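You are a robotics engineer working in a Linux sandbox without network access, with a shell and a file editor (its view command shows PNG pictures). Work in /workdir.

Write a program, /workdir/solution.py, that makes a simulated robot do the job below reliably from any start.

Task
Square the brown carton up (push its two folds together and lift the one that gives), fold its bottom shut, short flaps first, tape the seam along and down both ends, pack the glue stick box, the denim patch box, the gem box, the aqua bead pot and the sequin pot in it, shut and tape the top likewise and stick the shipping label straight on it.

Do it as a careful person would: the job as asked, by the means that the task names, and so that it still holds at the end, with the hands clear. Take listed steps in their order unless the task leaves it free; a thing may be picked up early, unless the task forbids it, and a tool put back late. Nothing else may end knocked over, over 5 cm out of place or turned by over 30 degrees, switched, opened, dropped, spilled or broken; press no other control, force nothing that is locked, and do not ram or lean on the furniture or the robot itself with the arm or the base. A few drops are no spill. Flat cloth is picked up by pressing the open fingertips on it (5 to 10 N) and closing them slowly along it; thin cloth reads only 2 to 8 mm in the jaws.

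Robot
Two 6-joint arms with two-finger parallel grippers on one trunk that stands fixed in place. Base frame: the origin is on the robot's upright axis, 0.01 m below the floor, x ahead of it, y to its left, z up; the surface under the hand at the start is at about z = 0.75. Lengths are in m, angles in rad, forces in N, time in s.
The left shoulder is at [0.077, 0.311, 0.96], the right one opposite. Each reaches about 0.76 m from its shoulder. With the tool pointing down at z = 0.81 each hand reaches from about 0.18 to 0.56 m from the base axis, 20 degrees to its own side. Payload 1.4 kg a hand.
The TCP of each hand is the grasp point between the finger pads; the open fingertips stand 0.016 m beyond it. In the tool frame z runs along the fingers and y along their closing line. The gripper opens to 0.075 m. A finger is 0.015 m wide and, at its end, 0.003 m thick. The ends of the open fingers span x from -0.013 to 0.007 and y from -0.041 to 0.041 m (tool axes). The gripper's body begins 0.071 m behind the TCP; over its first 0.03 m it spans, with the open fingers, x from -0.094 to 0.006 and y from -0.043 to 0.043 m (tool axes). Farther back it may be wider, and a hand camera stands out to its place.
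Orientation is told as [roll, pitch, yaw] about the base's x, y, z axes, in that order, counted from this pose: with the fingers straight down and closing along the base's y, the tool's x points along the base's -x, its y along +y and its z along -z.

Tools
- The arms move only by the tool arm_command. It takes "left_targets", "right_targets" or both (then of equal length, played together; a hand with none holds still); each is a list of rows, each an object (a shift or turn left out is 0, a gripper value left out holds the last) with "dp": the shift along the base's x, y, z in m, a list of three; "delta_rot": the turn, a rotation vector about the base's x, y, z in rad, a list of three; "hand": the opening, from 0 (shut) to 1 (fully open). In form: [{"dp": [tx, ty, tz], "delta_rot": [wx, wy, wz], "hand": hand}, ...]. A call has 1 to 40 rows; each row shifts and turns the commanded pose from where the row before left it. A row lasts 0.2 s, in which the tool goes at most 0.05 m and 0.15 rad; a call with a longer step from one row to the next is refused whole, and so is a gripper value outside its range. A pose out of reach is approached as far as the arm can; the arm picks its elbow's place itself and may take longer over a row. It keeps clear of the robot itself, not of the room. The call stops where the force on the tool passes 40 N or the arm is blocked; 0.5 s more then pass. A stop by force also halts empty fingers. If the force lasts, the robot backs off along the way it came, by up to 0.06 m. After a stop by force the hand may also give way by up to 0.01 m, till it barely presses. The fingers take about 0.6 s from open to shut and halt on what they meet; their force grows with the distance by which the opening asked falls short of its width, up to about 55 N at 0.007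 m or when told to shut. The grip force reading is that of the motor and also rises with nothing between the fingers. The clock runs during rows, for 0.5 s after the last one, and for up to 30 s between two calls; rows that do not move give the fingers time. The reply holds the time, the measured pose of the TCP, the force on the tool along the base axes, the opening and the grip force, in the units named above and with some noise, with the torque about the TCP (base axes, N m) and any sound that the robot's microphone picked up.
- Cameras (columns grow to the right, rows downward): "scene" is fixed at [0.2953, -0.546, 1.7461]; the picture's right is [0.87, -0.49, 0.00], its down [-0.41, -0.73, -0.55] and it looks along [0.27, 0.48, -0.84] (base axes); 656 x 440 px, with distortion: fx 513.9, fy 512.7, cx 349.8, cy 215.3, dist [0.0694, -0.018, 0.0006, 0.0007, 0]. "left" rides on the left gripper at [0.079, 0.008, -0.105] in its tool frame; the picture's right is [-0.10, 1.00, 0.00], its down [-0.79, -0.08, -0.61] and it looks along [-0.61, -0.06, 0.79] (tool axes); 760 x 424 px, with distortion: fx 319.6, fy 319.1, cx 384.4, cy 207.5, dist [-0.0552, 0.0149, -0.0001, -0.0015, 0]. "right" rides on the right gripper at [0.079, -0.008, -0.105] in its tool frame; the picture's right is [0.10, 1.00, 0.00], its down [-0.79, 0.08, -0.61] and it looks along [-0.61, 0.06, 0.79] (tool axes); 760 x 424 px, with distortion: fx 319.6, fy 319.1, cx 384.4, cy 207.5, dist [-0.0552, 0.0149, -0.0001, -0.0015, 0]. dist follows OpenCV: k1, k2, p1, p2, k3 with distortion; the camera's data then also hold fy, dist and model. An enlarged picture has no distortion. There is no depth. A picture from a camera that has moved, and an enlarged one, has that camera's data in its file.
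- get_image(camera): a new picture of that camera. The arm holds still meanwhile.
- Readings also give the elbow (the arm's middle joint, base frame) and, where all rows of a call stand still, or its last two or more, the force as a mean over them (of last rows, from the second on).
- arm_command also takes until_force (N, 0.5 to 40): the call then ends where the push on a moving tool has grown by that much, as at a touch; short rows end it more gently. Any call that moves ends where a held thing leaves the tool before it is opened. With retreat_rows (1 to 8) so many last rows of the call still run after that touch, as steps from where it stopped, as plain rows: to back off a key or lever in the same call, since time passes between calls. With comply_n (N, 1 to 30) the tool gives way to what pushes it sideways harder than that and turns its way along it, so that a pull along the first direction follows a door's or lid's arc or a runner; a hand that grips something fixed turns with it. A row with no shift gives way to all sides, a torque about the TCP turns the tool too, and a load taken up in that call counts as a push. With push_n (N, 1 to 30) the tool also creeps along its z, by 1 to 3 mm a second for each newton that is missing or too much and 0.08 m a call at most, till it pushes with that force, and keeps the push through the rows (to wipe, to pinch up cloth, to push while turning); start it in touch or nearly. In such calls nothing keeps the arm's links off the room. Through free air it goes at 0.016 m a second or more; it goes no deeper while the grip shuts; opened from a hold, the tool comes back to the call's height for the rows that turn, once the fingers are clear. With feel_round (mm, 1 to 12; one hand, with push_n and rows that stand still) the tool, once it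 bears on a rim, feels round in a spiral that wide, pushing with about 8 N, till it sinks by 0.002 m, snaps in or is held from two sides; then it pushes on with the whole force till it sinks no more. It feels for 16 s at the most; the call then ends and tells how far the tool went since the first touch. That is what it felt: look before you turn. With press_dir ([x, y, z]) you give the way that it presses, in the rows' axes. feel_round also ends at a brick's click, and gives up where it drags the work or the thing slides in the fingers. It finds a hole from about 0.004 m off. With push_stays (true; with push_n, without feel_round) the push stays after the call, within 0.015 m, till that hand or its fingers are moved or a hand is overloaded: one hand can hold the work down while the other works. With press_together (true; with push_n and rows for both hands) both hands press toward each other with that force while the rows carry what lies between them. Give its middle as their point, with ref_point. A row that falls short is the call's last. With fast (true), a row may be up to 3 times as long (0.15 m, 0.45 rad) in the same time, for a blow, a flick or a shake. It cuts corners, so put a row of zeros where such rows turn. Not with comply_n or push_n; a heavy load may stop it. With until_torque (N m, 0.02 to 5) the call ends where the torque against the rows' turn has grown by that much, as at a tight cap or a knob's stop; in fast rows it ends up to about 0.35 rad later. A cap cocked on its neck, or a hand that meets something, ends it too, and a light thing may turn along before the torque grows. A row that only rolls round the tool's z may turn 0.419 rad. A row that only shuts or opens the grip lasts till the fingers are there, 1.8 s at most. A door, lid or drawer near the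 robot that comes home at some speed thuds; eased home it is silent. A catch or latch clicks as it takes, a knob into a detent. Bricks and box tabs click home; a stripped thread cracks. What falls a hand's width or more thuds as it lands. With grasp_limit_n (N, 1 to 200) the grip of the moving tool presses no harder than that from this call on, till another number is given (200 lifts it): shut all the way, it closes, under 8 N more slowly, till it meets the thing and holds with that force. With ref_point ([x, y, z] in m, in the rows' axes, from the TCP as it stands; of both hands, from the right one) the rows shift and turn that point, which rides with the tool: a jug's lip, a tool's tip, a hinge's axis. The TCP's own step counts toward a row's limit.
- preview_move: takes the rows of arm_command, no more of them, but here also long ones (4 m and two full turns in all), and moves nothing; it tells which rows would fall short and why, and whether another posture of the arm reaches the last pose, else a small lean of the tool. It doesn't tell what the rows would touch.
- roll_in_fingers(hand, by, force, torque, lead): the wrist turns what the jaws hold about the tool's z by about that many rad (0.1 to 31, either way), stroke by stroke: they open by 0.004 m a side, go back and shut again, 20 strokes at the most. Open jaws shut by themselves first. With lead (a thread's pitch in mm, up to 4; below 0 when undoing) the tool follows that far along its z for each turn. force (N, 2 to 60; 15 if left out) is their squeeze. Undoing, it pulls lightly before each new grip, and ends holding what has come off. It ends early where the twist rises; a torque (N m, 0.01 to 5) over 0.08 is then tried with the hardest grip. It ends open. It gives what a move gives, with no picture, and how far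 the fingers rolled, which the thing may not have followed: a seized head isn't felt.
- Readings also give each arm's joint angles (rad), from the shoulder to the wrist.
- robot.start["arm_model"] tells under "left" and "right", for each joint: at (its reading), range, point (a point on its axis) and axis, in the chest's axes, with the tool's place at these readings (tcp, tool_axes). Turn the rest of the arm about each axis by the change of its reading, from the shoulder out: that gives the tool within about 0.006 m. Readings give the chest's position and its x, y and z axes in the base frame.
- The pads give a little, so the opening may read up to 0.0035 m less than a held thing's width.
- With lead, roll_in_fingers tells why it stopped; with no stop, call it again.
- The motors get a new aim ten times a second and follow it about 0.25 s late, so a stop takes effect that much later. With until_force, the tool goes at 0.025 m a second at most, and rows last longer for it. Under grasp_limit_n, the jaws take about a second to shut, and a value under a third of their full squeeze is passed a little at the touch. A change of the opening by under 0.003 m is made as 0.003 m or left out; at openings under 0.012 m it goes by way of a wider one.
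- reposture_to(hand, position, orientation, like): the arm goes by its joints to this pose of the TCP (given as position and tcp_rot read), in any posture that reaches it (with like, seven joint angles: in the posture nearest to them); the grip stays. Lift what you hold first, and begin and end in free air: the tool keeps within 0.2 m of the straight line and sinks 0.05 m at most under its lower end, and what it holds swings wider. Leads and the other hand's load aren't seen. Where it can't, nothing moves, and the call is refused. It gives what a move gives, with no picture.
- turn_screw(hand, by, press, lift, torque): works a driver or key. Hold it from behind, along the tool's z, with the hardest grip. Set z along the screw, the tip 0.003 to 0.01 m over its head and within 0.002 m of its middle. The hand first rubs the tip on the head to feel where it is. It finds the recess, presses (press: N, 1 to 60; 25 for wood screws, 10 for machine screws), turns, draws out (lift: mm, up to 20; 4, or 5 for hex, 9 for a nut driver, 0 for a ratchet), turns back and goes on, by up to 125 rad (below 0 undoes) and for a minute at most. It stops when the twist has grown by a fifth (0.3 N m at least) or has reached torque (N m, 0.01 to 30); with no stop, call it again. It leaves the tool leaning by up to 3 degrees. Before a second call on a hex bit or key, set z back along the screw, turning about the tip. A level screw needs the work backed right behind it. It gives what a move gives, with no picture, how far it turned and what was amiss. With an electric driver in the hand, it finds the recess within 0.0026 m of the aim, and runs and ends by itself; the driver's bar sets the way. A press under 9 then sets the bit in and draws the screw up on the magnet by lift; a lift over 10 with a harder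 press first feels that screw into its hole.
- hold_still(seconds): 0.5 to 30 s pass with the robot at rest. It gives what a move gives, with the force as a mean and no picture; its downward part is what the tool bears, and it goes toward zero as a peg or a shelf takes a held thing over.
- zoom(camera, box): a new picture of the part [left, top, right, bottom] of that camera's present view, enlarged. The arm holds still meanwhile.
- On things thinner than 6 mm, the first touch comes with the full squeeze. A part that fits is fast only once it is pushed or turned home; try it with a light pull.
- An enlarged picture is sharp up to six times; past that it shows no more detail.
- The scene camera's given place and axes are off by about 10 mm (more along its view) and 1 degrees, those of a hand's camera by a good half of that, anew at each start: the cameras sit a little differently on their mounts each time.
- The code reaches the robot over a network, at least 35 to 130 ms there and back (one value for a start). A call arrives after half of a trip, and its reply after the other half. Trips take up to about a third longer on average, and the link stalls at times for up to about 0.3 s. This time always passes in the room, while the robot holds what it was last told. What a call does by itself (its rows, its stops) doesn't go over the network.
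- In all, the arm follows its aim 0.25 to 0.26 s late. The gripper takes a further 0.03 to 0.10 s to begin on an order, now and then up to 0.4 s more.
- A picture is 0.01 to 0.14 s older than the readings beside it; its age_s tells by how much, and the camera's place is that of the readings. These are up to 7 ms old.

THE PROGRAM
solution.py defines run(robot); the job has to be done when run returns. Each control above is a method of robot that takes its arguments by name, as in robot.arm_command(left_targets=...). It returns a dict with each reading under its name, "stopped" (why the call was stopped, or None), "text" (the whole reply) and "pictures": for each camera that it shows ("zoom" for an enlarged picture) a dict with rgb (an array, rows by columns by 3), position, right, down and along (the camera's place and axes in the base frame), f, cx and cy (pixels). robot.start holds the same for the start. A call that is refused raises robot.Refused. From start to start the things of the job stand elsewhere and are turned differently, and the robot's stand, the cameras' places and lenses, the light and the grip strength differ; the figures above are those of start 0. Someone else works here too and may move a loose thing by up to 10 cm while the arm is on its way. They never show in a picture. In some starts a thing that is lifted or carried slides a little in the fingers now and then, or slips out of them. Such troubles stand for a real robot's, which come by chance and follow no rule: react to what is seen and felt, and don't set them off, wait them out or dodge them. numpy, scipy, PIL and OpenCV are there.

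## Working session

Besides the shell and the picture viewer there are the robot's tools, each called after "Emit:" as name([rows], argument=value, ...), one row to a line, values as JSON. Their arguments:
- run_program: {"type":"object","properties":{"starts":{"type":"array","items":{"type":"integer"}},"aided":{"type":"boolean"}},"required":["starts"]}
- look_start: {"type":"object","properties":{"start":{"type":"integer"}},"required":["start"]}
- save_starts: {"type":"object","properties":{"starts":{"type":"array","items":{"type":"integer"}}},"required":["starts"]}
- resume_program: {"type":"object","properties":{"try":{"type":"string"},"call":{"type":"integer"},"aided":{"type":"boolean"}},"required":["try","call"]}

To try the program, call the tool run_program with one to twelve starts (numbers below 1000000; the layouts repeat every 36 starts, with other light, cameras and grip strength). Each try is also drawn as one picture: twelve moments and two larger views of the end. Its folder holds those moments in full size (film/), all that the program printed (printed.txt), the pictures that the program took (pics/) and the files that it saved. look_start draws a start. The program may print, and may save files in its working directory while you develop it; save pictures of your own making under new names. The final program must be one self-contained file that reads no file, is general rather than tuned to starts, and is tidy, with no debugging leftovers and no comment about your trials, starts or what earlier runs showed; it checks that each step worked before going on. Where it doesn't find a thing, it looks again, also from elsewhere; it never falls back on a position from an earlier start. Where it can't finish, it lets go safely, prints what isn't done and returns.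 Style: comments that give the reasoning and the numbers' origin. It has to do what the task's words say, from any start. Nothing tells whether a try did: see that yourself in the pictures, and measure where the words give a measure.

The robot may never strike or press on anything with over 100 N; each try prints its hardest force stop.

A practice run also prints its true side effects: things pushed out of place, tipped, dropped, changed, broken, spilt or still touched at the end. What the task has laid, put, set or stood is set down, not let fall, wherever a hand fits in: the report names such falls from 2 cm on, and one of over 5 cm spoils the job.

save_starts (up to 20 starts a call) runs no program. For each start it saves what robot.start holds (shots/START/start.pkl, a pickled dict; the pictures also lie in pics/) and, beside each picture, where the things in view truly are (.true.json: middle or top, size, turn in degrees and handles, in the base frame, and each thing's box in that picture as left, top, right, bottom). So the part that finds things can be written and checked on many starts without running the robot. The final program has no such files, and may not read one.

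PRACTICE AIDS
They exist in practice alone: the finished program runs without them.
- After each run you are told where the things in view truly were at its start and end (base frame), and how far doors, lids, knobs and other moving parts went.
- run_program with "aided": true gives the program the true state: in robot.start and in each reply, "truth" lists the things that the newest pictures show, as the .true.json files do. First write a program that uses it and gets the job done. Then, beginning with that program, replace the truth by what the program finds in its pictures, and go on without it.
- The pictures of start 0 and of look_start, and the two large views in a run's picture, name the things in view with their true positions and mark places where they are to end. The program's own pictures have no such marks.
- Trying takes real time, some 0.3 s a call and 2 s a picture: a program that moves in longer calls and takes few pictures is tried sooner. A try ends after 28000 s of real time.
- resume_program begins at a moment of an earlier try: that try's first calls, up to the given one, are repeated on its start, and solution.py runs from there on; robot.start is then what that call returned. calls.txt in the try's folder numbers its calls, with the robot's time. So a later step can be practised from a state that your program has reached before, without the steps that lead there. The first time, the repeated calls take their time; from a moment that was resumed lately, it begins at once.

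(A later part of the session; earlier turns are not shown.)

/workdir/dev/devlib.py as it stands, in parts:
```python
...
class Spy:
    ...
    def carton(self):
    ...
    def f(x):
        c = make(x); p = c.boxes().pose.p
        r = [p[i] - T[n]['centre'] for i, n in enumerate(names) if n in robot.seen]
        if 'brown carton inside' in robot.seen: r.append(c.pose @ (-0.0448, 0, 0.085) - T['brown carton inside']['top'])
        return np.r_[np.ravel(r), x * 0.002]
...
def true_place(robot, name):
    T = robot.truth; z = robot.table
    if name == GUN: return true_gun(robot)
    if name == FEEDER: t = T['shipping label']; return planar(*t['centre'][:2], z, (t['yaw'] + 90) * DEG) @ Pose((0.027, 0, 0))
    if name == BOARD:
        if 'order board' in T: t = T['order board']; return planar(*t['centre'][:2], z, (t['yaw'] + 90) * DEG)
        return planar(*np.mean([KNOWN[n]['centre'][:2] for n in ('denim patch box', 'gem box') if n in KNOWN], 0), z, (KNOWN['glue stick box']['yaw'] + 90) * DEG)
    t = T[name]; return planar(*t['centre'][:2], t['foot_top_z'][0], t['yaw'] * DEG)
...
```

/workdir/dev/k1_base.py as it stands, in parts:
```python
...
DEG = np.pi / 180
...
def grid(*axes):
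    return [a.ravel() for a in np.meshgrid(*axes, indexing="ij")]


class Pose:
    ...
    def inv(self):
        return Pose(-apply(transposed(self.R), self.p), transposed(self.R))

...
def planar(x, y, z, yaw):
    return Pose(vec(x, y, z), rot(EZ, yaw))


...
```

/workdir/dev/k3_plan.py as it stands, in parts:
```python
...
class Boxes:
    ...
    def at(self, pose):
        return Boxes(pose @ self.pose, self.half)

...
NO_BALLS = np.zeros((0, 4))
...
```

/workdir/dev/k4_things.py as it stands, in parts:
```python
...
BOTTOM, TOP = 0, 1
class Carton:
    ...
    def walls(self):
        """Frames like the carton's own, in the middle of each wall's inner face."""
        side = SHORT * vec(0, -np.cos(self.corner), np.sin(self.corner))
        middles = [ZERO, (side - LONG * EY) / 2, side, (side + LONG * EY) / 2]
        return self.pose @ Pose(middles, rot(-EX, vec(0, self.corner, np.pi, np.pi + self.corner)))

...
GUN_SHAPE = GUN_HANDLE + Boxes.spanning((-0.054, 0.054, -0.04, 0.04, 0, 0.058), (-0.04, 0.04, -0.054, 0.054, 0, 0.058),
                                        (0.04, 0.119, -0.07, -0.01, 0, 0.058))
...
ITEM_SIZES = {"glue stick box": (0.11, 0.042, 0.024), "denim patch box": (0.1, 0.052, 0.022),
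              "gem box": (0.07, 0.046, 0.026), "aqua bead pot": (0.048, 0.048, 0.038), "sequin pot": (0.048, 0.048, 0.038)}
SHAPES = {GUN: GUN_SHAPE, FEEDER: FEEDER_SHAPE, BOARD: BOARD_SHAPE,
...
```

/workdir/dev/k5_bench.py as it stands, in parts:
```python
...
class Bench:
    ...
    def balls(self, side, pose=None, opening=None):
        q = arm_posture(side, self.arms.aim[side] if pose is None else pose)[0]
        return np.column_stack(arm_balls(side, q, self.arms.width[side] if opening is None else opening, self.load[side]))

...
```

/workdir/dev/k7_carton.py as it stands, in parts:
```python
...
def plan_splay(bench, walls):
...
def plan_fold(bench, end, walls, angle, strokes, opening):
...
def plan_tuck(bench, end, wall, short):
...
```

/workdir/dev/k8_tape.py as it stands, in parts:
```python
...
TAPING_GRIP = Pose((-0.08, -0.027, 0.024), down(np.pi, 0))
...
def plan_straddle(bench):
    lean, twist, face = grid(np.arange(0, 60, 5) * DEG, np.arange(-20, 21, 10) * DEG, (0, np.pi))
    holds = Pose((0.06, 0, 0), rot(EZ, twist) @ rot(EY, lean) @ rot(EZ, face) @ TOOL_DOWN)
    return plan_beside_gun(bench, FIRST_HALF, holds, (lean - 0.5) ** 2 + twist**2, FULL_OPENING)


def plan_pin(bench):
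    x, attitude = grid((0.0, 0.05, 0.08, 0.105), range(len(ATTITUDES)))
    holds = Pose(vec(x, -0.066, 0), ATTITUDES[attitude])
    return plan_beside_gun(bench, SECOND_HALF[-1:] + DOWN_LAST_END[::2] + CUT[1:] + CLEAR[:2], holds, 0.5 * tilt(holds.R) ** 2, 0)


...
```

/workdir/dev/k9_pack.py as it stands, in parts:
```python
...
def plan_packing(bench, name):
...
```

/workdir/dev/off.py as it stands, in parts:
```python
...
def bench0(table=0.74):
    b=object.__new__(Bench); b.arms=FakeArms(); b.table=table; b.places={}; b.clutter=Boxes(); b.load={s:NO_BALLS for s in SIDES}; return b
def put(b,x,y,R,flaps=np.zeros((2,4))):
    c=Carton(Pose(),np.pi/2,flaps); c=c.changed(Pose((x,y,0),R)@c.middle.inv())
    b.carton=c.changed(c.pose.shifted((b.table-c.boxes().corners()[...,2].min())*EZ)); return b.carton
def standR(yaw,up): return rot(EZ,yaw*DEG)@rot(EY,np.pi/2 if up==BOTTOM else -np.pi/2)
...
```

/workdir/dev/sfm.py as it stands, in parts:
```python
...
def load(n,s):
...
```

```bash
cd /workdir && cat dev/e4.py dev/e5.py | cut -c1-220 | head -90; cut -c1-200 runs/026_start28/log.txt | head -40
```

```text
def experiment(robot, A):
    L,R=SIDES
    C=true_flat(robot)
    def F(*f): return C.R@vec(*f)
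    def sp(side,**k): return dev_space(robot,A,side,**k)
    RR=A.aim[R].R
    def at(a,r=0.155): a=a*DEG; return Pose(C@vec(0,-0.24-r*np.cos(a)-0.006*np.sin(a),r*np.sin(a)+0.004-0.004*np.cos(a)),RR)@Pose(-TIP)
    for top,wait in ((138,30),):
        w=80
        A.move({R:[at(w-12)]+[at(a) for a in np.linspace(w,top,6)]},speed=0.1)
        if wait: robot.hold_still(seconds=wait)
        A.move({R:[at(a,0.16) for a in np.linspace(top,70,5)]+[at(60,0.2)]},speed=0.1)
    A.move({L:A.aim[L].shifted(F(0,0.02,0.06))},push={L:ZERO})
    K=true_carton(robot,Carton(C@Pose((0,-0.12,CARD)),90*DEG))
    if 'DRY' in globals(): K.corner=90*DEG
    # fold right bottom flap
    def arc(K,end,wall,angs,r=0.06,y=0.0):
        return np.array([K.changed(flaps={(end,wall):a*DEG}).flap_frames()[end,wall]@(r,y,-0.004) for a in angs])
    pts=arc(K,BOTTOM,RIGHT_WALL,(-15,0,30,60,90,110,130))
    others=K.boxes()[np.arange(12)!=5]
    f=poke(sp(R,work=others),pts,(1-dot(ATTITUDES[...,2],unit(F(1,0.6,-0.6))))*10,name='fold')
    h=poke(sp(L,work=K.boxes(),opening=0.07,other=f),K.walls()[2]@np.array([(0,-0.07,-0.04),(0,-0.07,-0.004)]),(ATTITUDES[:,2,1]/0.05)**2+tilt(ATTITUDES)**2,name='hold')
    A.move({L:sp(L,avoid=K.boxes()).route(A.aim[L],h[0])},{L:0.07})
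    A.move({L:h[1]},speed=0.06); A.stay(push={L:-12*EZ})
    A.move({R:sp(R,avoid=K.boxes()).route(A.aim[R],f[0])})
    for n,wait in ((5,0),(5,20),(7,0),(7,20)):
        A.move({R:list(f[1:n])},speed=0.08)
        if wait: robot.hold_still(seconds=wait)
        if wait: peek(robot,C@(0,-0.2,0.05),0.35)
        A.move({R:list(f[n-2::-1])},speed=0.1)
    peek(robot,C@(0,-0.2,0.05),0.35)
def gunlog(robot,A,side,held):
    t=robot.truth['red tape gun']; G=A.pose(side)@held
    log('   gun',('red tape gun' in robot.seen),'centre in gun frame',G.inv()@t['centre'],'handle',G.inv()@t['handles'][0],'tilt',t['tilt'],[n for n in robot.seen if 'tape' in n and 'gun' not in n])
def experiment(robot, A):
    L,R=SIDES
    C=true_flat(robot); K=true_carton(robot); G=true_gun(robot)
    def sp(side,**k): return dev_space(robot,A,side,**k)
    grip=Pose((-0.09,-0.027,0.024),down(0,25*DEG)); held=grip.inv()
    g=G@grip
    A.move({R:sp(R,avoid=K.boxes(),opening=0.05).route(A.aim[R],g@Pose(-0.07*EZ))},{R:0.05}); A.settle(R)
    robot.get_image(camera=R)
    A.move({R:g},speed=0.06); A.settle(R)
    gunlog(robot,A,R,held)
    A.stay({R:0}); gunlog(robot,A,R,held)
    A.move({R:g.shifted(0.08*EZ)},speed=0.06); robot.hold_still(seconds=2)
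    robot.get_image(camera=R); gunlog(robot,A,R,held)
    ROLLER=vec(0.106,-0.057,0.029)
    def at(x,z,phi): return C@Pose((x,-0.33,0.013+0.0125+z),rot(EY,phi*DEG)@axes(-EY,-EZ))@Pose(-ROLLER)@grip
    load=GUN_SHAPE.at(held).balls()
    A.move({R:sp(R,avoid=K.boxes(),load=load,skip=('red tape gun',)).route(A.aim[R],at(0.03,0.05,-30))},speed=0.1); A.settle(R)
    h=C@Pose((-0.04,-0.22,0.05),down(-55*DEG,30*DEG))@Pose(-TIP)
    A.move({L:sp(L,work=K.boxes(),opening=0.07).route(A.aim[L],h)})
    robot.get_image(camera=R); gunlog(robot,A,R,held); robot.get_image(camera=L)
    peek(robot,C@(0,-0.33,0.1),0.2)
#27 arm_ t=92.8 | R[0.48  0.004 0.88 ] e[ -1 -15   6] r[-3  0  0] F[-12 -14   0] w0.0 C[0.486, 0.027, 0.755] y-96 t3 W=135.0
#28 hold t=123.4 | L[0.497 0.164 0.756] e[0 3 1] r[1 0 0] F[-9 -4 10] w0.0 | R[0.48  0.004 0.88 ] e[ -1 -15   6] r[-3  0  0] F[-12 -13   0] w0.0
#29 arm_ t=126.8 | R[ 0.457 -0.196  0.936] e[-1  0 -3] r[0 1 0] F[9 4 2] w0.0 C[0.486, 0.024, 0.75] y-96 t0 W=93.9
#30 arm_ t=128.4 | L[0.501 0.183 0.814] e[ 2  2 -1] r[ 1 -1  0] F[-1 -1 -4] w0.0
> fold right score 2.18 margin 0.15 spare -0.007 z[ 0.83  0.28 -0.49] cam[-0.36  0.93 -0.09]
> hold left score 0.12 margin 0.35 spare 0.029 z[ 0.3  -0.17 -0.94] cam[-0.81  0.47 -0.34]
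#31 arm_ t=133.6 | L[0.489 0.105 0.973] e[-1 -3 -3] r[ 0  0 -1] F[13 -4  5] w70.3
#32 arm_ t=135.2 | L[0.488 0.106 0.936] e[-2 -2 -4] r[0 1 0] F[14 -4  3] w70.3
#33 arm_ t=136.8 | L[0.489 0.107 0.935] e[-2 -2 -6] r[0 1 0] F[-4  3 10] w70.3 C[0.486, 0.024, 0.75] y-96 t0 W=94.0
#34 arm_ t=141.0 | R[ 0.352 -0.107  0.841] e[-4 -3 -5] r[-1  1  0] F[-3 -4  5] w0.0
#35 arm_ t=143.4 | R[ 0.399 -0.057  0.807] e[-18 -26 -34] r[-7  5 -2] F[-10  -6   2] w0.0 C[0.496, 0.035, 0.75] y-93 t0 rb=48 W=92.8
#36 arm_ t=145.4 | R[ 0.355 -0.107  0.848] e[ 0 -2  2] r[0 0 0] F[ 2  5 -5] w0.0 C[0.496, 0.035, 0.75] y-93 t0 rb=21 W=92.3
#37 arm_ t=147.8 | R[ 0.4   -0.041  0.817] e[-17 -10 -23] r[-4  4  1] F[-10  -5   5] w0.0 C[0.496, 0.035, 0.75] y-93 t0 rb=57 W=92.2
#38 hold t=168.4 | L[0.493 0.11  0.935] e[ 2  2 -5] r[1 0 2] F[-1  3 11] w70.3 | R[ 0.401 -0.04   0.818] e[-16  -8 -23] r[-4  4  1] F[-9 -4  4] w0.0 C[0.496, 0.035, 0.75] y-93 t0 rb=58 W=92.1
#40 arm_ t=170.4 | R[ 0.356 -0.106  0.847] e[ 0 -2  2] r[0 0 0] F[ 3  4 -6] w0.0 C[0.496, 0.035, 0.75] y-93 t0 rb=33 W=92.0
#41 arm_ t=173.3 | R[ 0.438 -0.055  0.818] e[-17  -8 -23] r[-3  5  1] F[-10  -4   2] w0.0 C[0.51, 0.042, 0.75] y-86 t1 rb=67 W=90.2
#42 arm_ t=175.7 | R[ 0.356 -0.106  0.847] e[ 1 -2  2] r[0 0 0] F[ 3  4 -5] w0.0 C[0.51, 0.042, 0.75] y-86 t1 rb=35 W=90.2
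#43 arm_ t=178.5 | R[ 0.44  -0.031  0.843] e[-15  16   2] r[1 1 5] F[-11   0   5] w0.0 C[0.532, 0.055, 0.751] y-73 t2 rb=52 W=88.5
#44 hold t=199.0 | L[0.505 0.106 0.936] e[14 -2 -4] r[ 0 -3  3] F[-1  2  9] w70.3 | R[ 0.441 -0.032  0.843] e[-14  15   2] r[1 1 5] F[-10  -1   5] w0.0 C[0.533, 0.055, 0.751] y-73 t2 rb=52 W=88.6
#46 arm_ t=201.5 | R[ 0.356 -0.105  0.847] e[1 0 1] r[0 0 0] F[ 3  3 -4] w0.0 C[0.532, 0.055, 0.751] y-73 t2 rb=35 W=88.6
real time 190
```

```bash
cd /workdir && for n in 023 024 025; do echo $n; cut -c1-230 runs/${n}_start28/log.txt | sed -E "s/ arm_ t=/ /; s/ +/ /g; s/\[ /[/g; s/ r\[[^]]*\]//g; s/ w0.0//g" | head -24; done; cat runs/026_start28/calls.txt | head -5; grep -l "roll_over\|carry_by_flap" dev/*.py
```

```text
023
> r right score 1.99 margin 0.81 spare -0.007 z[0.17 0. -0.98] cam[-0.98 0. -0.17]
> l left score 0.41 margin 1.03 spare 0.022 z[0.25 -0.28 -0.93] cam[-0.94 -0.31 -0.16]
#1 4.0 | L[0.49 0.163 0.799] e[-3 1 -4] F[-10 2 1] | R[0.485 -0.286 0.801] e[-1 -3 -3] F[-10 0 1] C[0.493, 0.022, 0.75] y-91 t0 W=2.0
#2 5.4 | L[0.49 0.162 0.762] e[-3 0 -1] F[1 1 3] | R[0.484 -0.286 0.762] e[-2 -3 -2] F[1 0 4]
#3 6.8 | L[0.486 0.152 0.757] e[-7 5 -6] F[-6 8 8] | R[0.484 -0.273 0.76 ] e[-3 -6 -4] F[-11 -8 4] C[0.493, 0.027, 0.75] y-91 t0 W=2.0
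#4 9.1 | L[0.483 0.155 0.755] e[-9 8 -8] F[-9 30 8] | R[0.489 -0.276 0.763] e[2 -8 -1] F[-4 -27 -1] C[0.495, 0.028, 0.751] y-91 t1 W=2.5
#5 10.2 | R[0.489 -0.275 0.777] e[2 -7 3] F[1 -25 -4] C[0.495, 0.028, 0.75] y-91 t0 W=7.6
#6 hold t=11.8 | L[0.483 0.155 0.755] e[-9 8 -8] F[-7 29 8] | R[0.489 -0.275 0.777] e[2 -7 3] F[1 -25 -3] C[0.495, 0.028, 0.75] y-91 t0 W=7.9
#7 13.2 | R[0.491 -0.272 0.8 ] e[4 -4 11] F[0 -24 0] C[0.495, 0.027, 0.75] y-90 t0 W=15.7
#8 hold t=14.8 | L[0.484 0.153 0.755] e[-9 6 -8] F[-8 27 8] | R[0.492 -0.272 0.802] e[5 -4 13] F[0 -24 0] C[0.496, 0.026, 0.75] y-90 t0 W=16.4
#9 16.6 | R[0.493 -0.259 0.835] e[6 9 21] F[-1 -20 2] C[0.496, 0.026, 0.75] y-90 t0 W=28.5
#10 hold t=18.1 | L[0.484 0.153 0.755] e[-9 6 -8] F[-8 27 8] | R[0.493 -0.258 0.837] e[6 10 23] F[-1 -21 3] C[0.496, 0.026, 0.75] y-90 t0 W=29.2
#11 20.1 | R[0.484 -0.163 0.884] e[-3 104 40] F[0 -5 3] C[0.474, -0.106, 0.765] y-85 t6 W=129.8
#12 hold t=21.7 | L[0.449 0.048 0.771] e[-43 -99 8] F[-7 6 1] | R[0.483 -0.159 0.886] e[-4 109 42] F[0 -5 3] C[0.475, -0.11, 0.767] y-86 t8 W=133.2
#13 zoom left C[0.475, -0.11, 0.767] y-86 t8 W=133.3
real time 38
024
> r right score 2.13 margin 0.47 spare -0.007 z[0.34 0. -0.94] cam[-0.94 0. -0.34]
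> l left score 0.28 margin 0.71 spare 0.007 z[0. -0.5 -0.87] cam[-1. 0. 0.]
#1 4.2 | L[0.497 0.165 0.799] e[0 0 -3] F[-12 1 1] | R[0.481 -0.284 0.801] e[-3 -1 -3] F[0 1 3] C[0.493, 0.022, 0.75] y-91 t0 W=2.0
#2 5.5 | L[0.494 0.165 0.76 ] e[-4 0 -2] F[0 1 3] | R[0.481 -0.284 0.76 ] e[-3 -1 -3] F[0 0 4]
#3 6.9 | L[0.492 0.157 0.755] e[-5 2 -7] F[-6 6 7] | R[0.48 -0.27 0.759] e[-4 -2 -4] F[-4 -7 4] C[0.494, 0.031, 0.75] y-92 t0 W=2.0
#4 8.8 | L[0.49 0.159 0.754] e[-7 5 -8] F[-5 26 9] | R[0.481 -0.272 0.76 ] e[-3 -5 -3] F[-6 -26 -1] C[0.495, 0.032, 0.75] y-91 t0 W=2.3
#5 10.0 | L[0.491 0.158 0.754] e[-6 4 -7] F[-1 16 6] | R[0.486 -0.27 0.776] e[2 -2 1] F[0 -16 -4] C[0.496, 0.032, 0.75] y-91 t0 W=7.6
#6 11.5 | L[0.492 0.157 0.754] e[-5 3 -7] F[-2 9 2] | R[0.49 -0.265 0.801] e[5 -2 2] F[1 -8 -5] C[0.497, 0.032, 0.754] y-90 t2 W=11.9
#7 13.1 | L[0.492 0.157 0.755] e[-4 3 -7] F[-6 4 1] | R[0.491 -0.245 0.843] e[6 3 5] F[-1 -6 -3] C[0.497, 0.031, 0.75] y-90 t0 W=31.8
#8 15.1 | L[0.492 0.159 0.754] e[-5 3 -7] F[-2 3 5] | R[0.491 -0.206 0.888] e[6 5 7] F[-1 -4 -4] C[0.497, 0.032, 0.75] y-91 t0 W=52.1
#9 17.1 | L[0.492 0.16 0.754] e[-5 3 -6] F[-2 1 5] | R[0.492 -0.157 0.916] e[6 4 6] F[-9 -8 -1] C[0.496, 0.032, 0.751] y-91 t0 W=71.3
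#10 19.1 | L[0.493 0.162 0.752] e[-4 3 -6] F[-14 -1 6] | R[0.488 -0.098 0.92 ] e[1 5 0] F[-11 -9 -4] C[0.494, 0.032, 0.751] y-92 t1 W=91.8
#11 21.1 | L[0.493 0.163 0.75 ] e[-4 3 -6] F[-12 -2 6] | R[0.488 -0.038 0.91 ] e[0 7 0] F[-13 -10 -4] C[0.492, 0.032, 0.753] y-93 t0 W=113.1
#12 23.6 | L[0.495 0.163 0.75 ] e[-2 3 -6] F[-4 -1 -2] | R[0.485 -0.167 0.906] e[-1 -3 -4] F[9 4 1] C[0.495, 0.032, 0.75] y-92 t0 W=67.2
#13 hold t=26.1 | L[0.495 0.163 0.75 ] e[-2 3 -6] F[-3 -1 -3] | R[0.485 -0.167 0.905] e[-1 -3 -4] F[8 4 0]
#14 hold t=46.7 | L[0.495 0.163 0.75 ] e[-2 3 -6] F[-3 -1 -3] | R[0.485 -0.167 0.905] e[-1 -3 -4] F[8 4 1]
real time 72
025
#13 25.6 | R[0.483 -0.245 0.907] e[0 -1 -2] F[11 2 2] C[0.495, 0.032, 0.75] y-92 t0 W=41.4
#14 hold t=28.1 | L[0.495 0.163 0.751] e[-2 3 -6] F[-3 -1 -3] | R[0.482 -0.246 0.907] e[-1 -1 -2] F[11 3 1]
#15 hold t=38.7 | L[0.495 0.163 0.751] e[-2 3 -6] F[-3 -1 -3] | R[0.482 -0.246 0.907] e[-1 -1 -2] F[11 3 1]
#16 39.9 | L[0.497 0.163 0.754] e[0 2 -1] F[-11 -5 10] C[0.496, 0.032, 0.751] y-93 t1 W=41.1
#17 44.1 | R[0.49 -0.012 0.894] e[1 -8 -3] F[-13 -12 -3] C[0.495, 0.032, 0.754] y-93 t2 W=125.4
#18 47.1 | R[0.482 -0.194 0.936] e[0 -1 -3] F[10 5 1] C[0.494, 0.031, 0.751] y-93 t1 W=54.4
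#19 hold t=49.7 | L[0.497 0.163 0.755] e[0 2 0] F[-10 -4 10] | R[0.482 -0.194 0.936] e[-1 -1 -3] F[10 4 2] C[0.494, 0.031, 0.751] y-93 t1 W=54.1
#20 53.7 | R[0.489 -0.011 0.894] e[0 -7 -3] F[-13 -12 -4] C[0.489, 0.032, 0.756] y-96 t2 W=125.8
#21 hold t=74.2 | L[0.497 0.163 0.755] e[0 2 0] F[-10 -4 10] | R[0.489 -0.01 0.894] e[0 -7 -3] F[-13 -12 -4]
#22 77.2 | R[0.481 -0.194 0.935] e[-2 -1 -4] F[11 4 1] C[0.489, 0.031, 0.752] y-95 t1 W=72.8
#23 hold t=79.8 | L[0.497 0.163 0.755] e[0 2 0] F[-9 -4 10] | R[0.48 -0.194 0.935] e[-2 -1 -3] F[10 4 2] C[0.489, 0.031, 0.752] y-95 t1 W=72.7
#24 83.4 | R[0.49 0.005 0.881] e[0 -22 11] F[-11 -14 2] C[0.487, 0.028, 0.755] y-96 t3 W=135.0
#25 86.8 | R[0.481 -0.194 0.936] e[-2 -1 -3] F[10 4 1] C[0.487, 0.03, 0.752] y-96 t1 W=80.0
#26 hold t=89.4 | L[0.497 0.163 0.756] e[0 3 1] F[-9 -4 10] | R[0.48 -0.194 0.936] e[-2 -1 -3] F[10 4 1] C[0.487, 0.03, 0.752] y-96 t1 W=79.9
real time 110
1 4.2 s arm_command
2 5.5 s arm_command
3 6.9 s arm_command
4 8.8 s arm_command
5 10.0 s arm_command
dev/k7_carton.py
```

```bash
cd /workdir && for n in 035 048; do echo $n; cut -c1-250 runs/${n}_start28/log.txt | sed -E "s/ arm_ t=/ /; s/ +/ /g; s/\[ /[/g; s/ r\[[^]]*\]//g; s/ w0.0//g" | head -40; done
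```

```text
035
true_carton residual 0.0032142532686231877
> carry the carton scores [0.46, 0.46, 0.55]
> right margin 0.24 z[0.91 0.41 0. ] cam[0.41 -0.91 0. ] -> z[0.49 0.09 -0.87] cam[-0.85 -0.15 -0.5 ]
#31 132.5 | L[0.27 0.378 1.058] e[0 -2 -2] F[4 1 4] C[0.486, 0.024, 0.75] y-96 t0 W=93.9
#32 138.9 | R[0.334 0.133 0.919] e[1 -1 -3] F[-1 2 4] w35.0
#33 140.8 | R[0.383 0.125 0.919] e[1 -3 -4] F[-4 -6 5] w35.0
#34 143.1 | R[0.384 0.127 0.917] e[1 -1 -6] F[-3 -6 4] w3.0 C[0.486, 0.025, 0.75] y-96 t0 W=93.7
#35 148.5 | R[0.5 -0.116 0.998] e[0 -6 1] F[10 6 5] w3.0 C[0.392, 0.047, 0.885] y-170 t90 W=87.0
#36 149.5 | R[0.501 -0.113 0.998] e[1 -3 1] F[10 5 5] w35.0 C[0.391, 0.047, 0.884] y-169 t90 W=87.0
#37 150.9 | R[0.502 -0.112 1.046] e[2 -1 -1] F[-12 -5 -8] w35.0
 carton [0.403 -0.039 0.884] moved [3. 1. 1.] [-0. 0. 1.] corner 87.0 [[0, 0, 1, 0], [1, 0, 0, 0]]
> carry the carton scores [0.19, 0.43, 0.55]
> right margin 0.24 z[-0.07 0.5 -0.87] cam[0.11 -0.86 -0.5 ] -> z[0.46 0.19 -0.87] cam[-0.8 -0.32 -0.5 ]
#39 152.3 | L[0.268 0.38 1.058] e[-2 0 -2] F[4 1 4]
#40 156.7 | R[0.286 -0.087 1.043] e[0 -1 -1] F[6 3 5] w35.0
#41 158.5 | R[0.285 -0.087 0.993] e[-1 -1 -1] F[7 2 4] w35.0
#42 161.2 | R[0.287 -0.086 0.993] e[1 0 -2] F[5 2 3] w3.0 C[0.387, 0.048, 0.884] y-169 t90 W=87.6
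#43 164.7 | R[0.371 0.062 0.992] e[-4 1 -1] F[5 5 3] w3.0 C[0.536, 0.013, 0.885] y127 t90 W=77.3
#44 166.1 | R[0.372 0.062 0.991] e[-4 1 -2] F[0 0 0] w35.0 C[0.536, 0.014, 0.884] y127 t90 W=77.4
#45 167.5 | R[0.375 0.065 1.042] e[-1 3 -1] F[-7 -12 -8] w35.0
 carton [0.456 -0.021 0.884] moved [6. 19. 1.] [0. 0. 12.] corner 77.4 [[0, 0, 1, 0], [1, 0, 0, 0]]
> fold the flaps scores [0.7]
> left margin 0.42 z[0.34 -0.73 -0.6 ] cam[-0.33 0.5 -0.8 ] -> z[0.09 -0.15 -0.98] cam[-0.49 0.85 -0.17]
> right margin 0.18 z[0.05 0.98 -0.21] cam[-0.7 -0.12 -0.71] -> z[0.21 0.62 -0.75] cam[-0.48 -0.61 -0.63]
#47 170.9 | L[0.369 0.115 0.996] e[-2 9 -9] F[1 6 3]
#48 174.8 | R[0.538 -0.161 0.989] e[1 -7 -9] F[-1 1 2]
#49 176.0 | L[0.378 0.089 1.007] e[-1 -1 -2] F[-7 3 -4] | R[0.529 -0.138 1.005] e[0 0 3] F[13 -5 3] C[0.534, 0.023, 0.884] y129 t90 W=77.4
#50 177.6 | L[0.387 0.065 1. ] e[-4 3 -5] F[-9 6 -5] | R[0.519 -0.113 0.996] e[2 -3 -3] F[15 -4 3] C[0.517, 0.02, 0.884] y156 t90 lb=4 rb=5 W=52.5
#51 179.1 | L[0.399 0.038 0.989] e[-3 0 1] F[-9 8 -4] | R[0.51 -0.089 0.979] e[3 -2 -3] F[14 -2 2] C[0.525, 0.021, 0.884] y175 t90 lb=3 rb=4 W=34.0
#52 180.5 | L[0.406 0.024 0.963] e[-2 0 0] F[-10 7 -4] | R[0.501 -0.074 0.955] e[0 -1 -3] F[12 -1 0] C[0.538, 0.057, 0.884] y-158 t90 W=28.4
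#53 182.0 | L[0.415 0.017 0.948] e[6 -4 15] F[-8 9 0] | R[0.501 -0.073 0.928] e[1 -2 -2] F[13 1 2] C[0.557, 0.041, 0.884] y-157 t90 W=19.8
#54 183.3 | L[0.425 0.011 0.948] e[20 -20 41] F[-9 8 8] | R[0.511 -0.084 0.914] e[6 -3 11] F[2 -2 5] C[0.564, 0.032, 0.884] y-157 t90 rb=3 W=15.0
#55 zoom scene C[0.564, 0.032, 0.884] y-157 t90 ft=-3 rb=3 W=15.0
 carton [0.498 -0.022 0.884] moved [42. -1. -0.] [-0. -0. 77.] corner 15.2 [[-1, 3, -2, 1], [-3, 0, 0, 0]]
real time 69
048
> turn the carton over scores [0.52]
> left margin 0.23 z[0.2 -0.97 -0.16] cam[-0.37 0.08 -0.93] -> z[0.2 -0.97 -0.16] cam[-0.37 0.08 -0.93]
> right margin 0.23 z[0.43 0.86 -0.26] cam[-0.9 0.39 -0.22] -> z[0.11 0.96 -0.26] cam[-0.97 0.06 -0.22]
#279 729.4 | L[0.364 0.139 0.897] e[4 0 -12] F[0 2 4] C[0.338, -0.037, 0.884] y-90 t90 bb=90 fb=90 lb=90 rb=90 W=90.8
#280 repo t=730.2 | L[0.365 0.139 0.899] e[2 -1 2] F[1 -1 -1]
#281 731.4 | L[0.36 0.139 0.909] e[0 0 -1] F[0 -2 -5]
#282 735.6 | R[0.36 -0.208 0.909] e[1 0 -2] F[5 -2 -3]
#283 737.5 | L[0.359 0.107 0.908] e[-2 3 -2] F[0 5 4] | R[0.359 -0.175 0.911] e[0 -2 0] F[5 -5 -4] C[0.342, -0.03, 0.884] y-90 t90 bb=90 fb=90 lb=90 rb=90 W=90.8
#284 738.7 | L[0.359 0.104 0.908] e[-2 0 -2] F[0 10 3] | R[0.367 -0.178 0.911] e[8 -5 0] F[2 -8 0] C[0.346, -0.034, 0.885] y-88 t90 bb=90 fb=90 lb=90 rb=90 W=90.8
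#285 741.1 | L[0.351 0.099 0.982] e[-9 -5 -2] F[0 3 -6] | R[0.373 -0.182 0.974] e[14 -9 -11] F[0 -5 -6] C[0.335, -0.038, 0.953] y-84 t113 bb=90 fb=90 lb=90 rb=90 W=90.8
#286 743.3 | L[0.323 0.055 0.982] e[-2 -1 -2] F[4 6 0] | R[0.418 -0.212 0.984] e[5 -5 -1] F[-5 3 -1] C[0.333, -0.086, 0.969] y-70 t130 bb=90 fb=90 lb=90 rb=90 W=90.8
#287 744.7 | L[0.325 0.054 0.965] e[0 -1 6] F[-2 9 6] | R[0.42 -0.213 0.978] e[7 -6 18] F[3 -5 5] C[0.336, -0.088, 0.96] y-70 t132 bb=90 fb=90 lb=90 rb=90 W=90.8
#288 746.9 | L[0.38 0.076 0.938] e[6 2 2] F[-10 6 1] | R[0.463 -0.194 0.938] e[1 -5 1] F[-8 -2 0] C[0.38, -0.066, 0.951] y-74 t167 bb=90 fb=90 lb=90 rb=90 W=90.8
#289 749.0 | L[0.422 0.092 0.901] e[7 3 1] F[-9 5 2] | R[0.503 -0.178 0.905] e[0 -5 4] F[-10 -3 4] C[0.425, -0.048, 0.928] y-74 t177 bb=90 fb=90 lb=90 rb=90 W=90.8
#290 750.2 | L[0.418 0.092 0.898] e[4 3 -2] F[1 0 3] | R[0.506 -0.179 0.902] e[3 -6 1] F[-11 4 2] C[0.421, -0.049, 0.923] y-75 t180 bb=90 fb=90 lb=90 rb=90 W=90.8
#291 751.8 | L[0.403 0.122 0.898] e[0 0 -2] F[6 -2 -5] | R[0.516 -0.208 0.897] e[0 -1 -4] F[-12 8 2]
 carton [0.42 -0.048 0.836] moved [-20. 2. -0.] [0. -0. -5.] corner 90.9 [[90, 90, 90, 90], [-1, 1, 1, 2]]
> carry the carton scores [0.16, 0.16, 0.16]
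> left margin 0.22 z[0.97 -0.25 -0.01] cam[0.25 0.97 -0.01] -> z[0.43 -0.26 -0.87] cam[-0.75 0.43 -0.5 ]
#293 755.7 | R[0.27 -0.457 1.02 ] e[0 3 0] F[5 -2 4]
#294 762.0 | L[0.264 -0.092 0.922] e[1 0 -2] F[-1 2 4] w35.0 C[0.421, -0.049, 0.923] y-75 t180 fb=90 rb=90 W=90.8
#295 763.9 | L[0.311 -0.076 0.912] e[-1 3 -12] F[1 -7 -6] w35.0 C[0.421, -0.049, 0.923] y-75 t180 fb=90 lb=90 rb=90 W=90.8
#296 766.1 | L[0.311 -0.077 0.916] e[0 2 -8] F[0 -6 -5] w3.0
#297 770.3 | L[0.452 0.035 0.91 ] e[-3 9 -4] F[2 0 6] w3.0 C[0.454, 0.036, 0.801] y-29 t90 fb=90 lb=90 rb=90 W=90.8
#298 771.3 | L[0.457 0.03 0.911] e[2 4 -3] F[1 -1 4] w35.0 C[0.454, 0.036, 0.8] y-29 t90 fb=90 lb=90 rb=90 W=90.8
#299 772.6 | L[0.456 0.029 0.963] e[1 3 -1] F[-2 1 -4] w35.0 C[0.454, 0.036, 0.8] y-29 t90 fb=90 rb=90 W=90.8
#300 zoom scene C[0.454, 0.036, 0.8] y-29 t90 bb=90 fb=90 lb=90 rb=90 W=90.8
 carton [0.411 -0.04 0.801] moved [1. 10. 0.] [-0. 0. 1.] corner 91.0 [[90, 90, 90, 90], [0, 1, 1, 1]]
real time 53
```

```bash
cd /workdir && grep -n "fold_pair\|fold_long_flaps\|plan_roll\|roll_over" dev/e*.py dev/t1.py dev/g.py dev/c*.py 2>/dev/null | cut -c1-200; ls /tmp/*.py; cat > /tmp/map.py <<'E'
exec(open('/workdir/dev/vw.py').read())
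b=bench0(); b.held=TAPING_GRIP.inv(); H=np.pi/2
T={}
def tm(n,f):
    t=time.time(); r=f(); T[n]=T.get(n,0)+time.time()-t; return f' {n}{min(r,40):4.1f}'
for x,y,yaw in list(zip(*grid((0.39,0.44,0.49),(-0.1,-0.03,0.04,0.1),(30,40,50))))[int(sys.argv[1])::2]:
    o=f'{x} {y:5.2f} {yaw}'
    for end,fl in ((BOTTOM,lambda f:[f,[0]*4]),(TOP,lambda f:[[H]*4,f])):
        put(b,x,y,standR(yaw,end),fl([0,1.45,0,1.45])); near,far=sorted((0,2),key=lambda w:b.carton.walls().p[w,0]); short=min((1,3),key=lambda w:b.carton.walls().p[w,1])
        o+=tm('tuck',lambda:plan_tuck(b,end,far,short)[0])
        put(b,x,y,standR(yaw,end),fl([H]*4)); b.load[RIGHT]=GUN_SHAPE.at(b.held).balls()
        o+=tm('str',lambda:plan_straddle(b)[0])+tm('pin',lambda:plan_pin(b)[0])+' |'; b.load[RIGHT]=NO_BALLS
    put(b,x,y,standR(yaw,TOP),[[H]*4,[0]*4]); o+=tm('splay',lambda:plan_splay(b,(1,3))[0][0])
    put(b,x,y,standR(yaw,TOP),[[H]*4,[0,-.4,0,-.4]]); o+=tm('fold',lambda:plan_fold(b,TOP,(1,3),120*DEG,one_tip_strokes,0)[0][0])
    for n in ('denim patch box','aqua bead pot'):
        b.places={n:planar(0.45,0.4,0.748,H)}; o+=tm('pack',lambda:plan_packing(b,n)[0][0])
    b.places={}
    print(o,flush=True)
print({k:round(v/18,1) for k,v in T.items()})
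E
export OMP_NUM_THREADS=1 OPENBLAS_NUM_THREADS=1; python3 /tmp/map.py 0 > /tmp/m0.txt & python3 /tmp/map.py 1 > /tmp/m1.txt; wait; sort -k1,1n -k2,2n -k3,3n /tmp/m0.txt /tmp/m1.txt
```

```text
dev/e8.py:3:    fold_long_flaps(b,TOP,1); b.rest(LEFT); b.see_carton()
/tmp/a.py
/tmp/b.py
/tmp/f2.py
/tmp/f3.py
/tmp/f4.py
/tmp/f5.py
/tmp/f6.py
/tmp/t.py
{'tuck': 0.2, 'str': 0.1, 'pin': 0.5, 'splay': 0.1, 'fold': 0.2, 'pack': 0.1}
{'tuck': 0.2, 'str': 0.1, 'pin': 0.5, 'splay': 0.1, 'fold': 0.3, 'pack': 0.1}
0.39 -0.10 30 tuck 0.3 str 0.0 pin 0.3 | tuck 0.2 str 0.0 pin 2.9 | splay 0.1 fold 0.7 pack 6.4 pack 0.8
0.39 -0.10 40 tuck 0.3 str 0.0 pin 0.2 | tuck 0.2 str 0.0 pin15.3 | splay 0.2 fold 0.9 pack 6.4 pack 0.8
0.39 -0.10 50 tuck 0.3 str 0.0 pin 0.1 | tuck 0.2 str 0.0 pin40.0 | splay 0.4 fold 1.1 pack 6.4 pack 0.8
0.39 -0.03 30 tuck 0.2 str 0.0 pin 0.6 | tuck 0.1 str 0.0 pin 3.0 | splay 0.1 fold 0.7 pack 0.9 pack 0.8
0.39 -0.03 40 tuck 0.3 str 0.0 pin 0.3 | tuck 0.2 str 0.0 pin14.2 | splay 0.3 fold 0.7 pack 1.0 pack 0.8
0.39 -0.03 50 tuck 0.2 str 0.0 pin 0.1 | tuck 0.2 str 0.0 pin18.7 | splay 0.4 fold 1.1 pack 0.9 pack 0.8
0.39  0.04 30 tuck 0.2 str 0.0 pin30.4 | tuck 0.1 str 0.0 pin33.3 | splay 0.1 fold 0.5 pack 0.9 pack 0.8
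0.39  0.04 40 tuck 0.3 str 0.0 pin 6.3 | tuck 0.2 str 0.0 pin18.6 | splay 0.2 fold 0.7 pack 0.5 pack 0.8
0.39  0.04 50 tuck 0.3 str 0.0 pin 0.5 | tuck 0.2 str 0.0 pin18.3 | splay 0.7 fold 1.0 pack 0.5 pack 0.8
0.39  0.10 30 tuck 0.2 str 0.0 pin40.0 | tuck 0.1 str 0.0 pin40.0 | splay 0.1 fold 0.5 pack 2.8 pack 0.8
0.39  0.10 40 tuck 0.3 str 0.0 pin40.0 | tuck 0.1 str 0.0 pin40.0 | splay 0.2 fold 0.7 pack 0.5 pack 0.8
0.39  0.10 50 tuck 0.3 str 0.0 pin21.4 | tuck 0.1 str 0.0 pin40.0 | splay 0.7 fold 1.2 pack 0.5 pack 0.8
0.44 -0.10 30 tuck 0.3 str 0.0 pin 0.4 | tuck 0.2 str 0.0 pin 0.2 | splay 0.3 fold 0.7 pack40.0 pack40.0
0.44 -0.10 40 tuck 0.3 str 0.0 pin 0.2 | tuck 0.3 str 0.0 pin 1.0 | splay 0.5 fold 1.1 pack40.0 pack40.0
0.44 -0.10 50 tuck 0.4 str 0.0 pin 0.1 | tuck 0.2 str 0.0 pin40.0 | splay 0.6 fold 1.5 pack40.0 pack40.0
0.44 -0.03 30 tuck 0.3 str 0.0 pin 0.3 | tuck 0.2 str 0.0 pin 0.2 | splay 0.1 fold 0.7 pack 4.9 pack 0.8
0.44 -0.03 40 tuck 0.3 str 0.0 pin 0.4 | tuck 0.2 str 0.0 pin 0.1 | splay 0.2 fold 0.8 pack 4.9 pack 0.8
0.44 -0.03 50 tuck 0.3 str 0.0 pin 0.2 | tuck 0.3 str 0.0 pin 0.6 | splay 0.4 fold 1.1 pack 4.9 pack 0.8
0.44  0.04 30 tuck 0.3 str 0.0 pin16.3 | tuck 0.2 str 0.0 pin11.6 | splay 0.1 fold 0.6 pack 2.1 pack 0.8
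0.44  0.04 40 tuck 0.4 str 0.0 pin 0.8 | tuck 0.2 str 0.0 pin 0.2 | splay 0.2 fold 0.8 pack 0.9 pack 0.8
0.44  0.04 50 tuck 0.4 str 0.0 pin 0.3 | tuck 0.3 str 0.0 pin 0.2 | splay 0.5 fold 1.6 pack 0.9 pack 0.8
0.44  0.10 30 tuck 0.3 str 0.0 pin40.0 | tuck 0.1 str 0.0 pin40.0 | splay 0.1 fold 0.5 pack 4.2 pack 0.8
0.44  0.10 40 tuck 0.4 str 0.0 pin27.7 | tuck 0.2 str 0.0 pin40.0 | splay 0.2 fold 0.9 pack 1.0 pack 0.8
0.44  0.10 50 tuck 0.4 str 0.0 pin 1.8 | tuck 0.3 str 0.0 pin 2.3 | splay 0.4 fold 1.4 pack 0.5 pack 0.8
0.49 -0.10 30 tuck 0.5 str 0.0 pin 0.5 | tuck 0.3 str 0.0 pin 0.4 | splay 0.4 fold 0.9 pack40.0 pack40.0
0.49 -0.10 40 tuck 0.5 str 0.0 pin 0.2 | tuck 0.3 str 0.0 pin 0.6 | splay 0.8 fold 1.3 pack40.0 pack40.0
0.49 -0.10 50 tuck 0.3 str 0.0 pin 0.2 | tuck 0.3 str 0.0 pin40.0 | splay 2.2 fold 2.0 pack40.0 pack40.0
0.49 -0.03 30 tuck 0.5 str 0.0 pin 0.6 | tuck 0.3 str 0.0 pin 0.3 | splay 0.3 fold 0.8 pack 8.0 pack 1.9
0.49 -0.03 40 tuck 0.3 str 0.0 pin 0.4 | tuck 0.3 str 0.0 pin 0.2 | splay 0.4 fold 1.1 pack 7.1 pack 1.0
0.49 -0.03 50 tuck 0.4 str 0.0 pin 0.2 | tuck 0.5 str 0.0 pin 0.3 | splay 0.6 fold 5.8 pack 7.0 pack 0.9
0.49  0.04 30 tuck 0.4 str 0.0 pin10.6 | tuck 0.2 str 0.0 pin10.1 | splay 0.2 fold 0.8 pack 4.9 pack 0.8
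0.49  0.04 40 tuck 0.4 str 0.0 pin 0.3 | tuck 0.3 str 0.0 pin 0.2 | splay 0.4 fold 1.1 pack 4.9 pack 0.8
0.49  0.04 50 tuck 0.5 str 0.0 pin 0.3 | tuck 0.3 str 0.0 pin 0.1 | splay 0.5 fold 2.9 pack 4.9 pack 0.8
0.49  0.10 30 tuck 0.5 str 0.0 pin40.0 | tuck 0.3 str 0.0 pin40.0 | splay 0.2 fold 0.8 pack 5.5 pack 0.8
0.49  0.10 40 tuck 0.5 str 0.0 pin 7.0 | tuck 0.4 str 0.0 pin 3.8 | splay 0.3 fold 4.2 pack 2.3 pack 0.8
0.49  0.10 50 tuck 0.9 str 0.0 pin 0.6 | tuck 0.5 str 0.0 pin 0.2 | splay 0.5 fold 6.8 pack 1.3 pack 0.8
```

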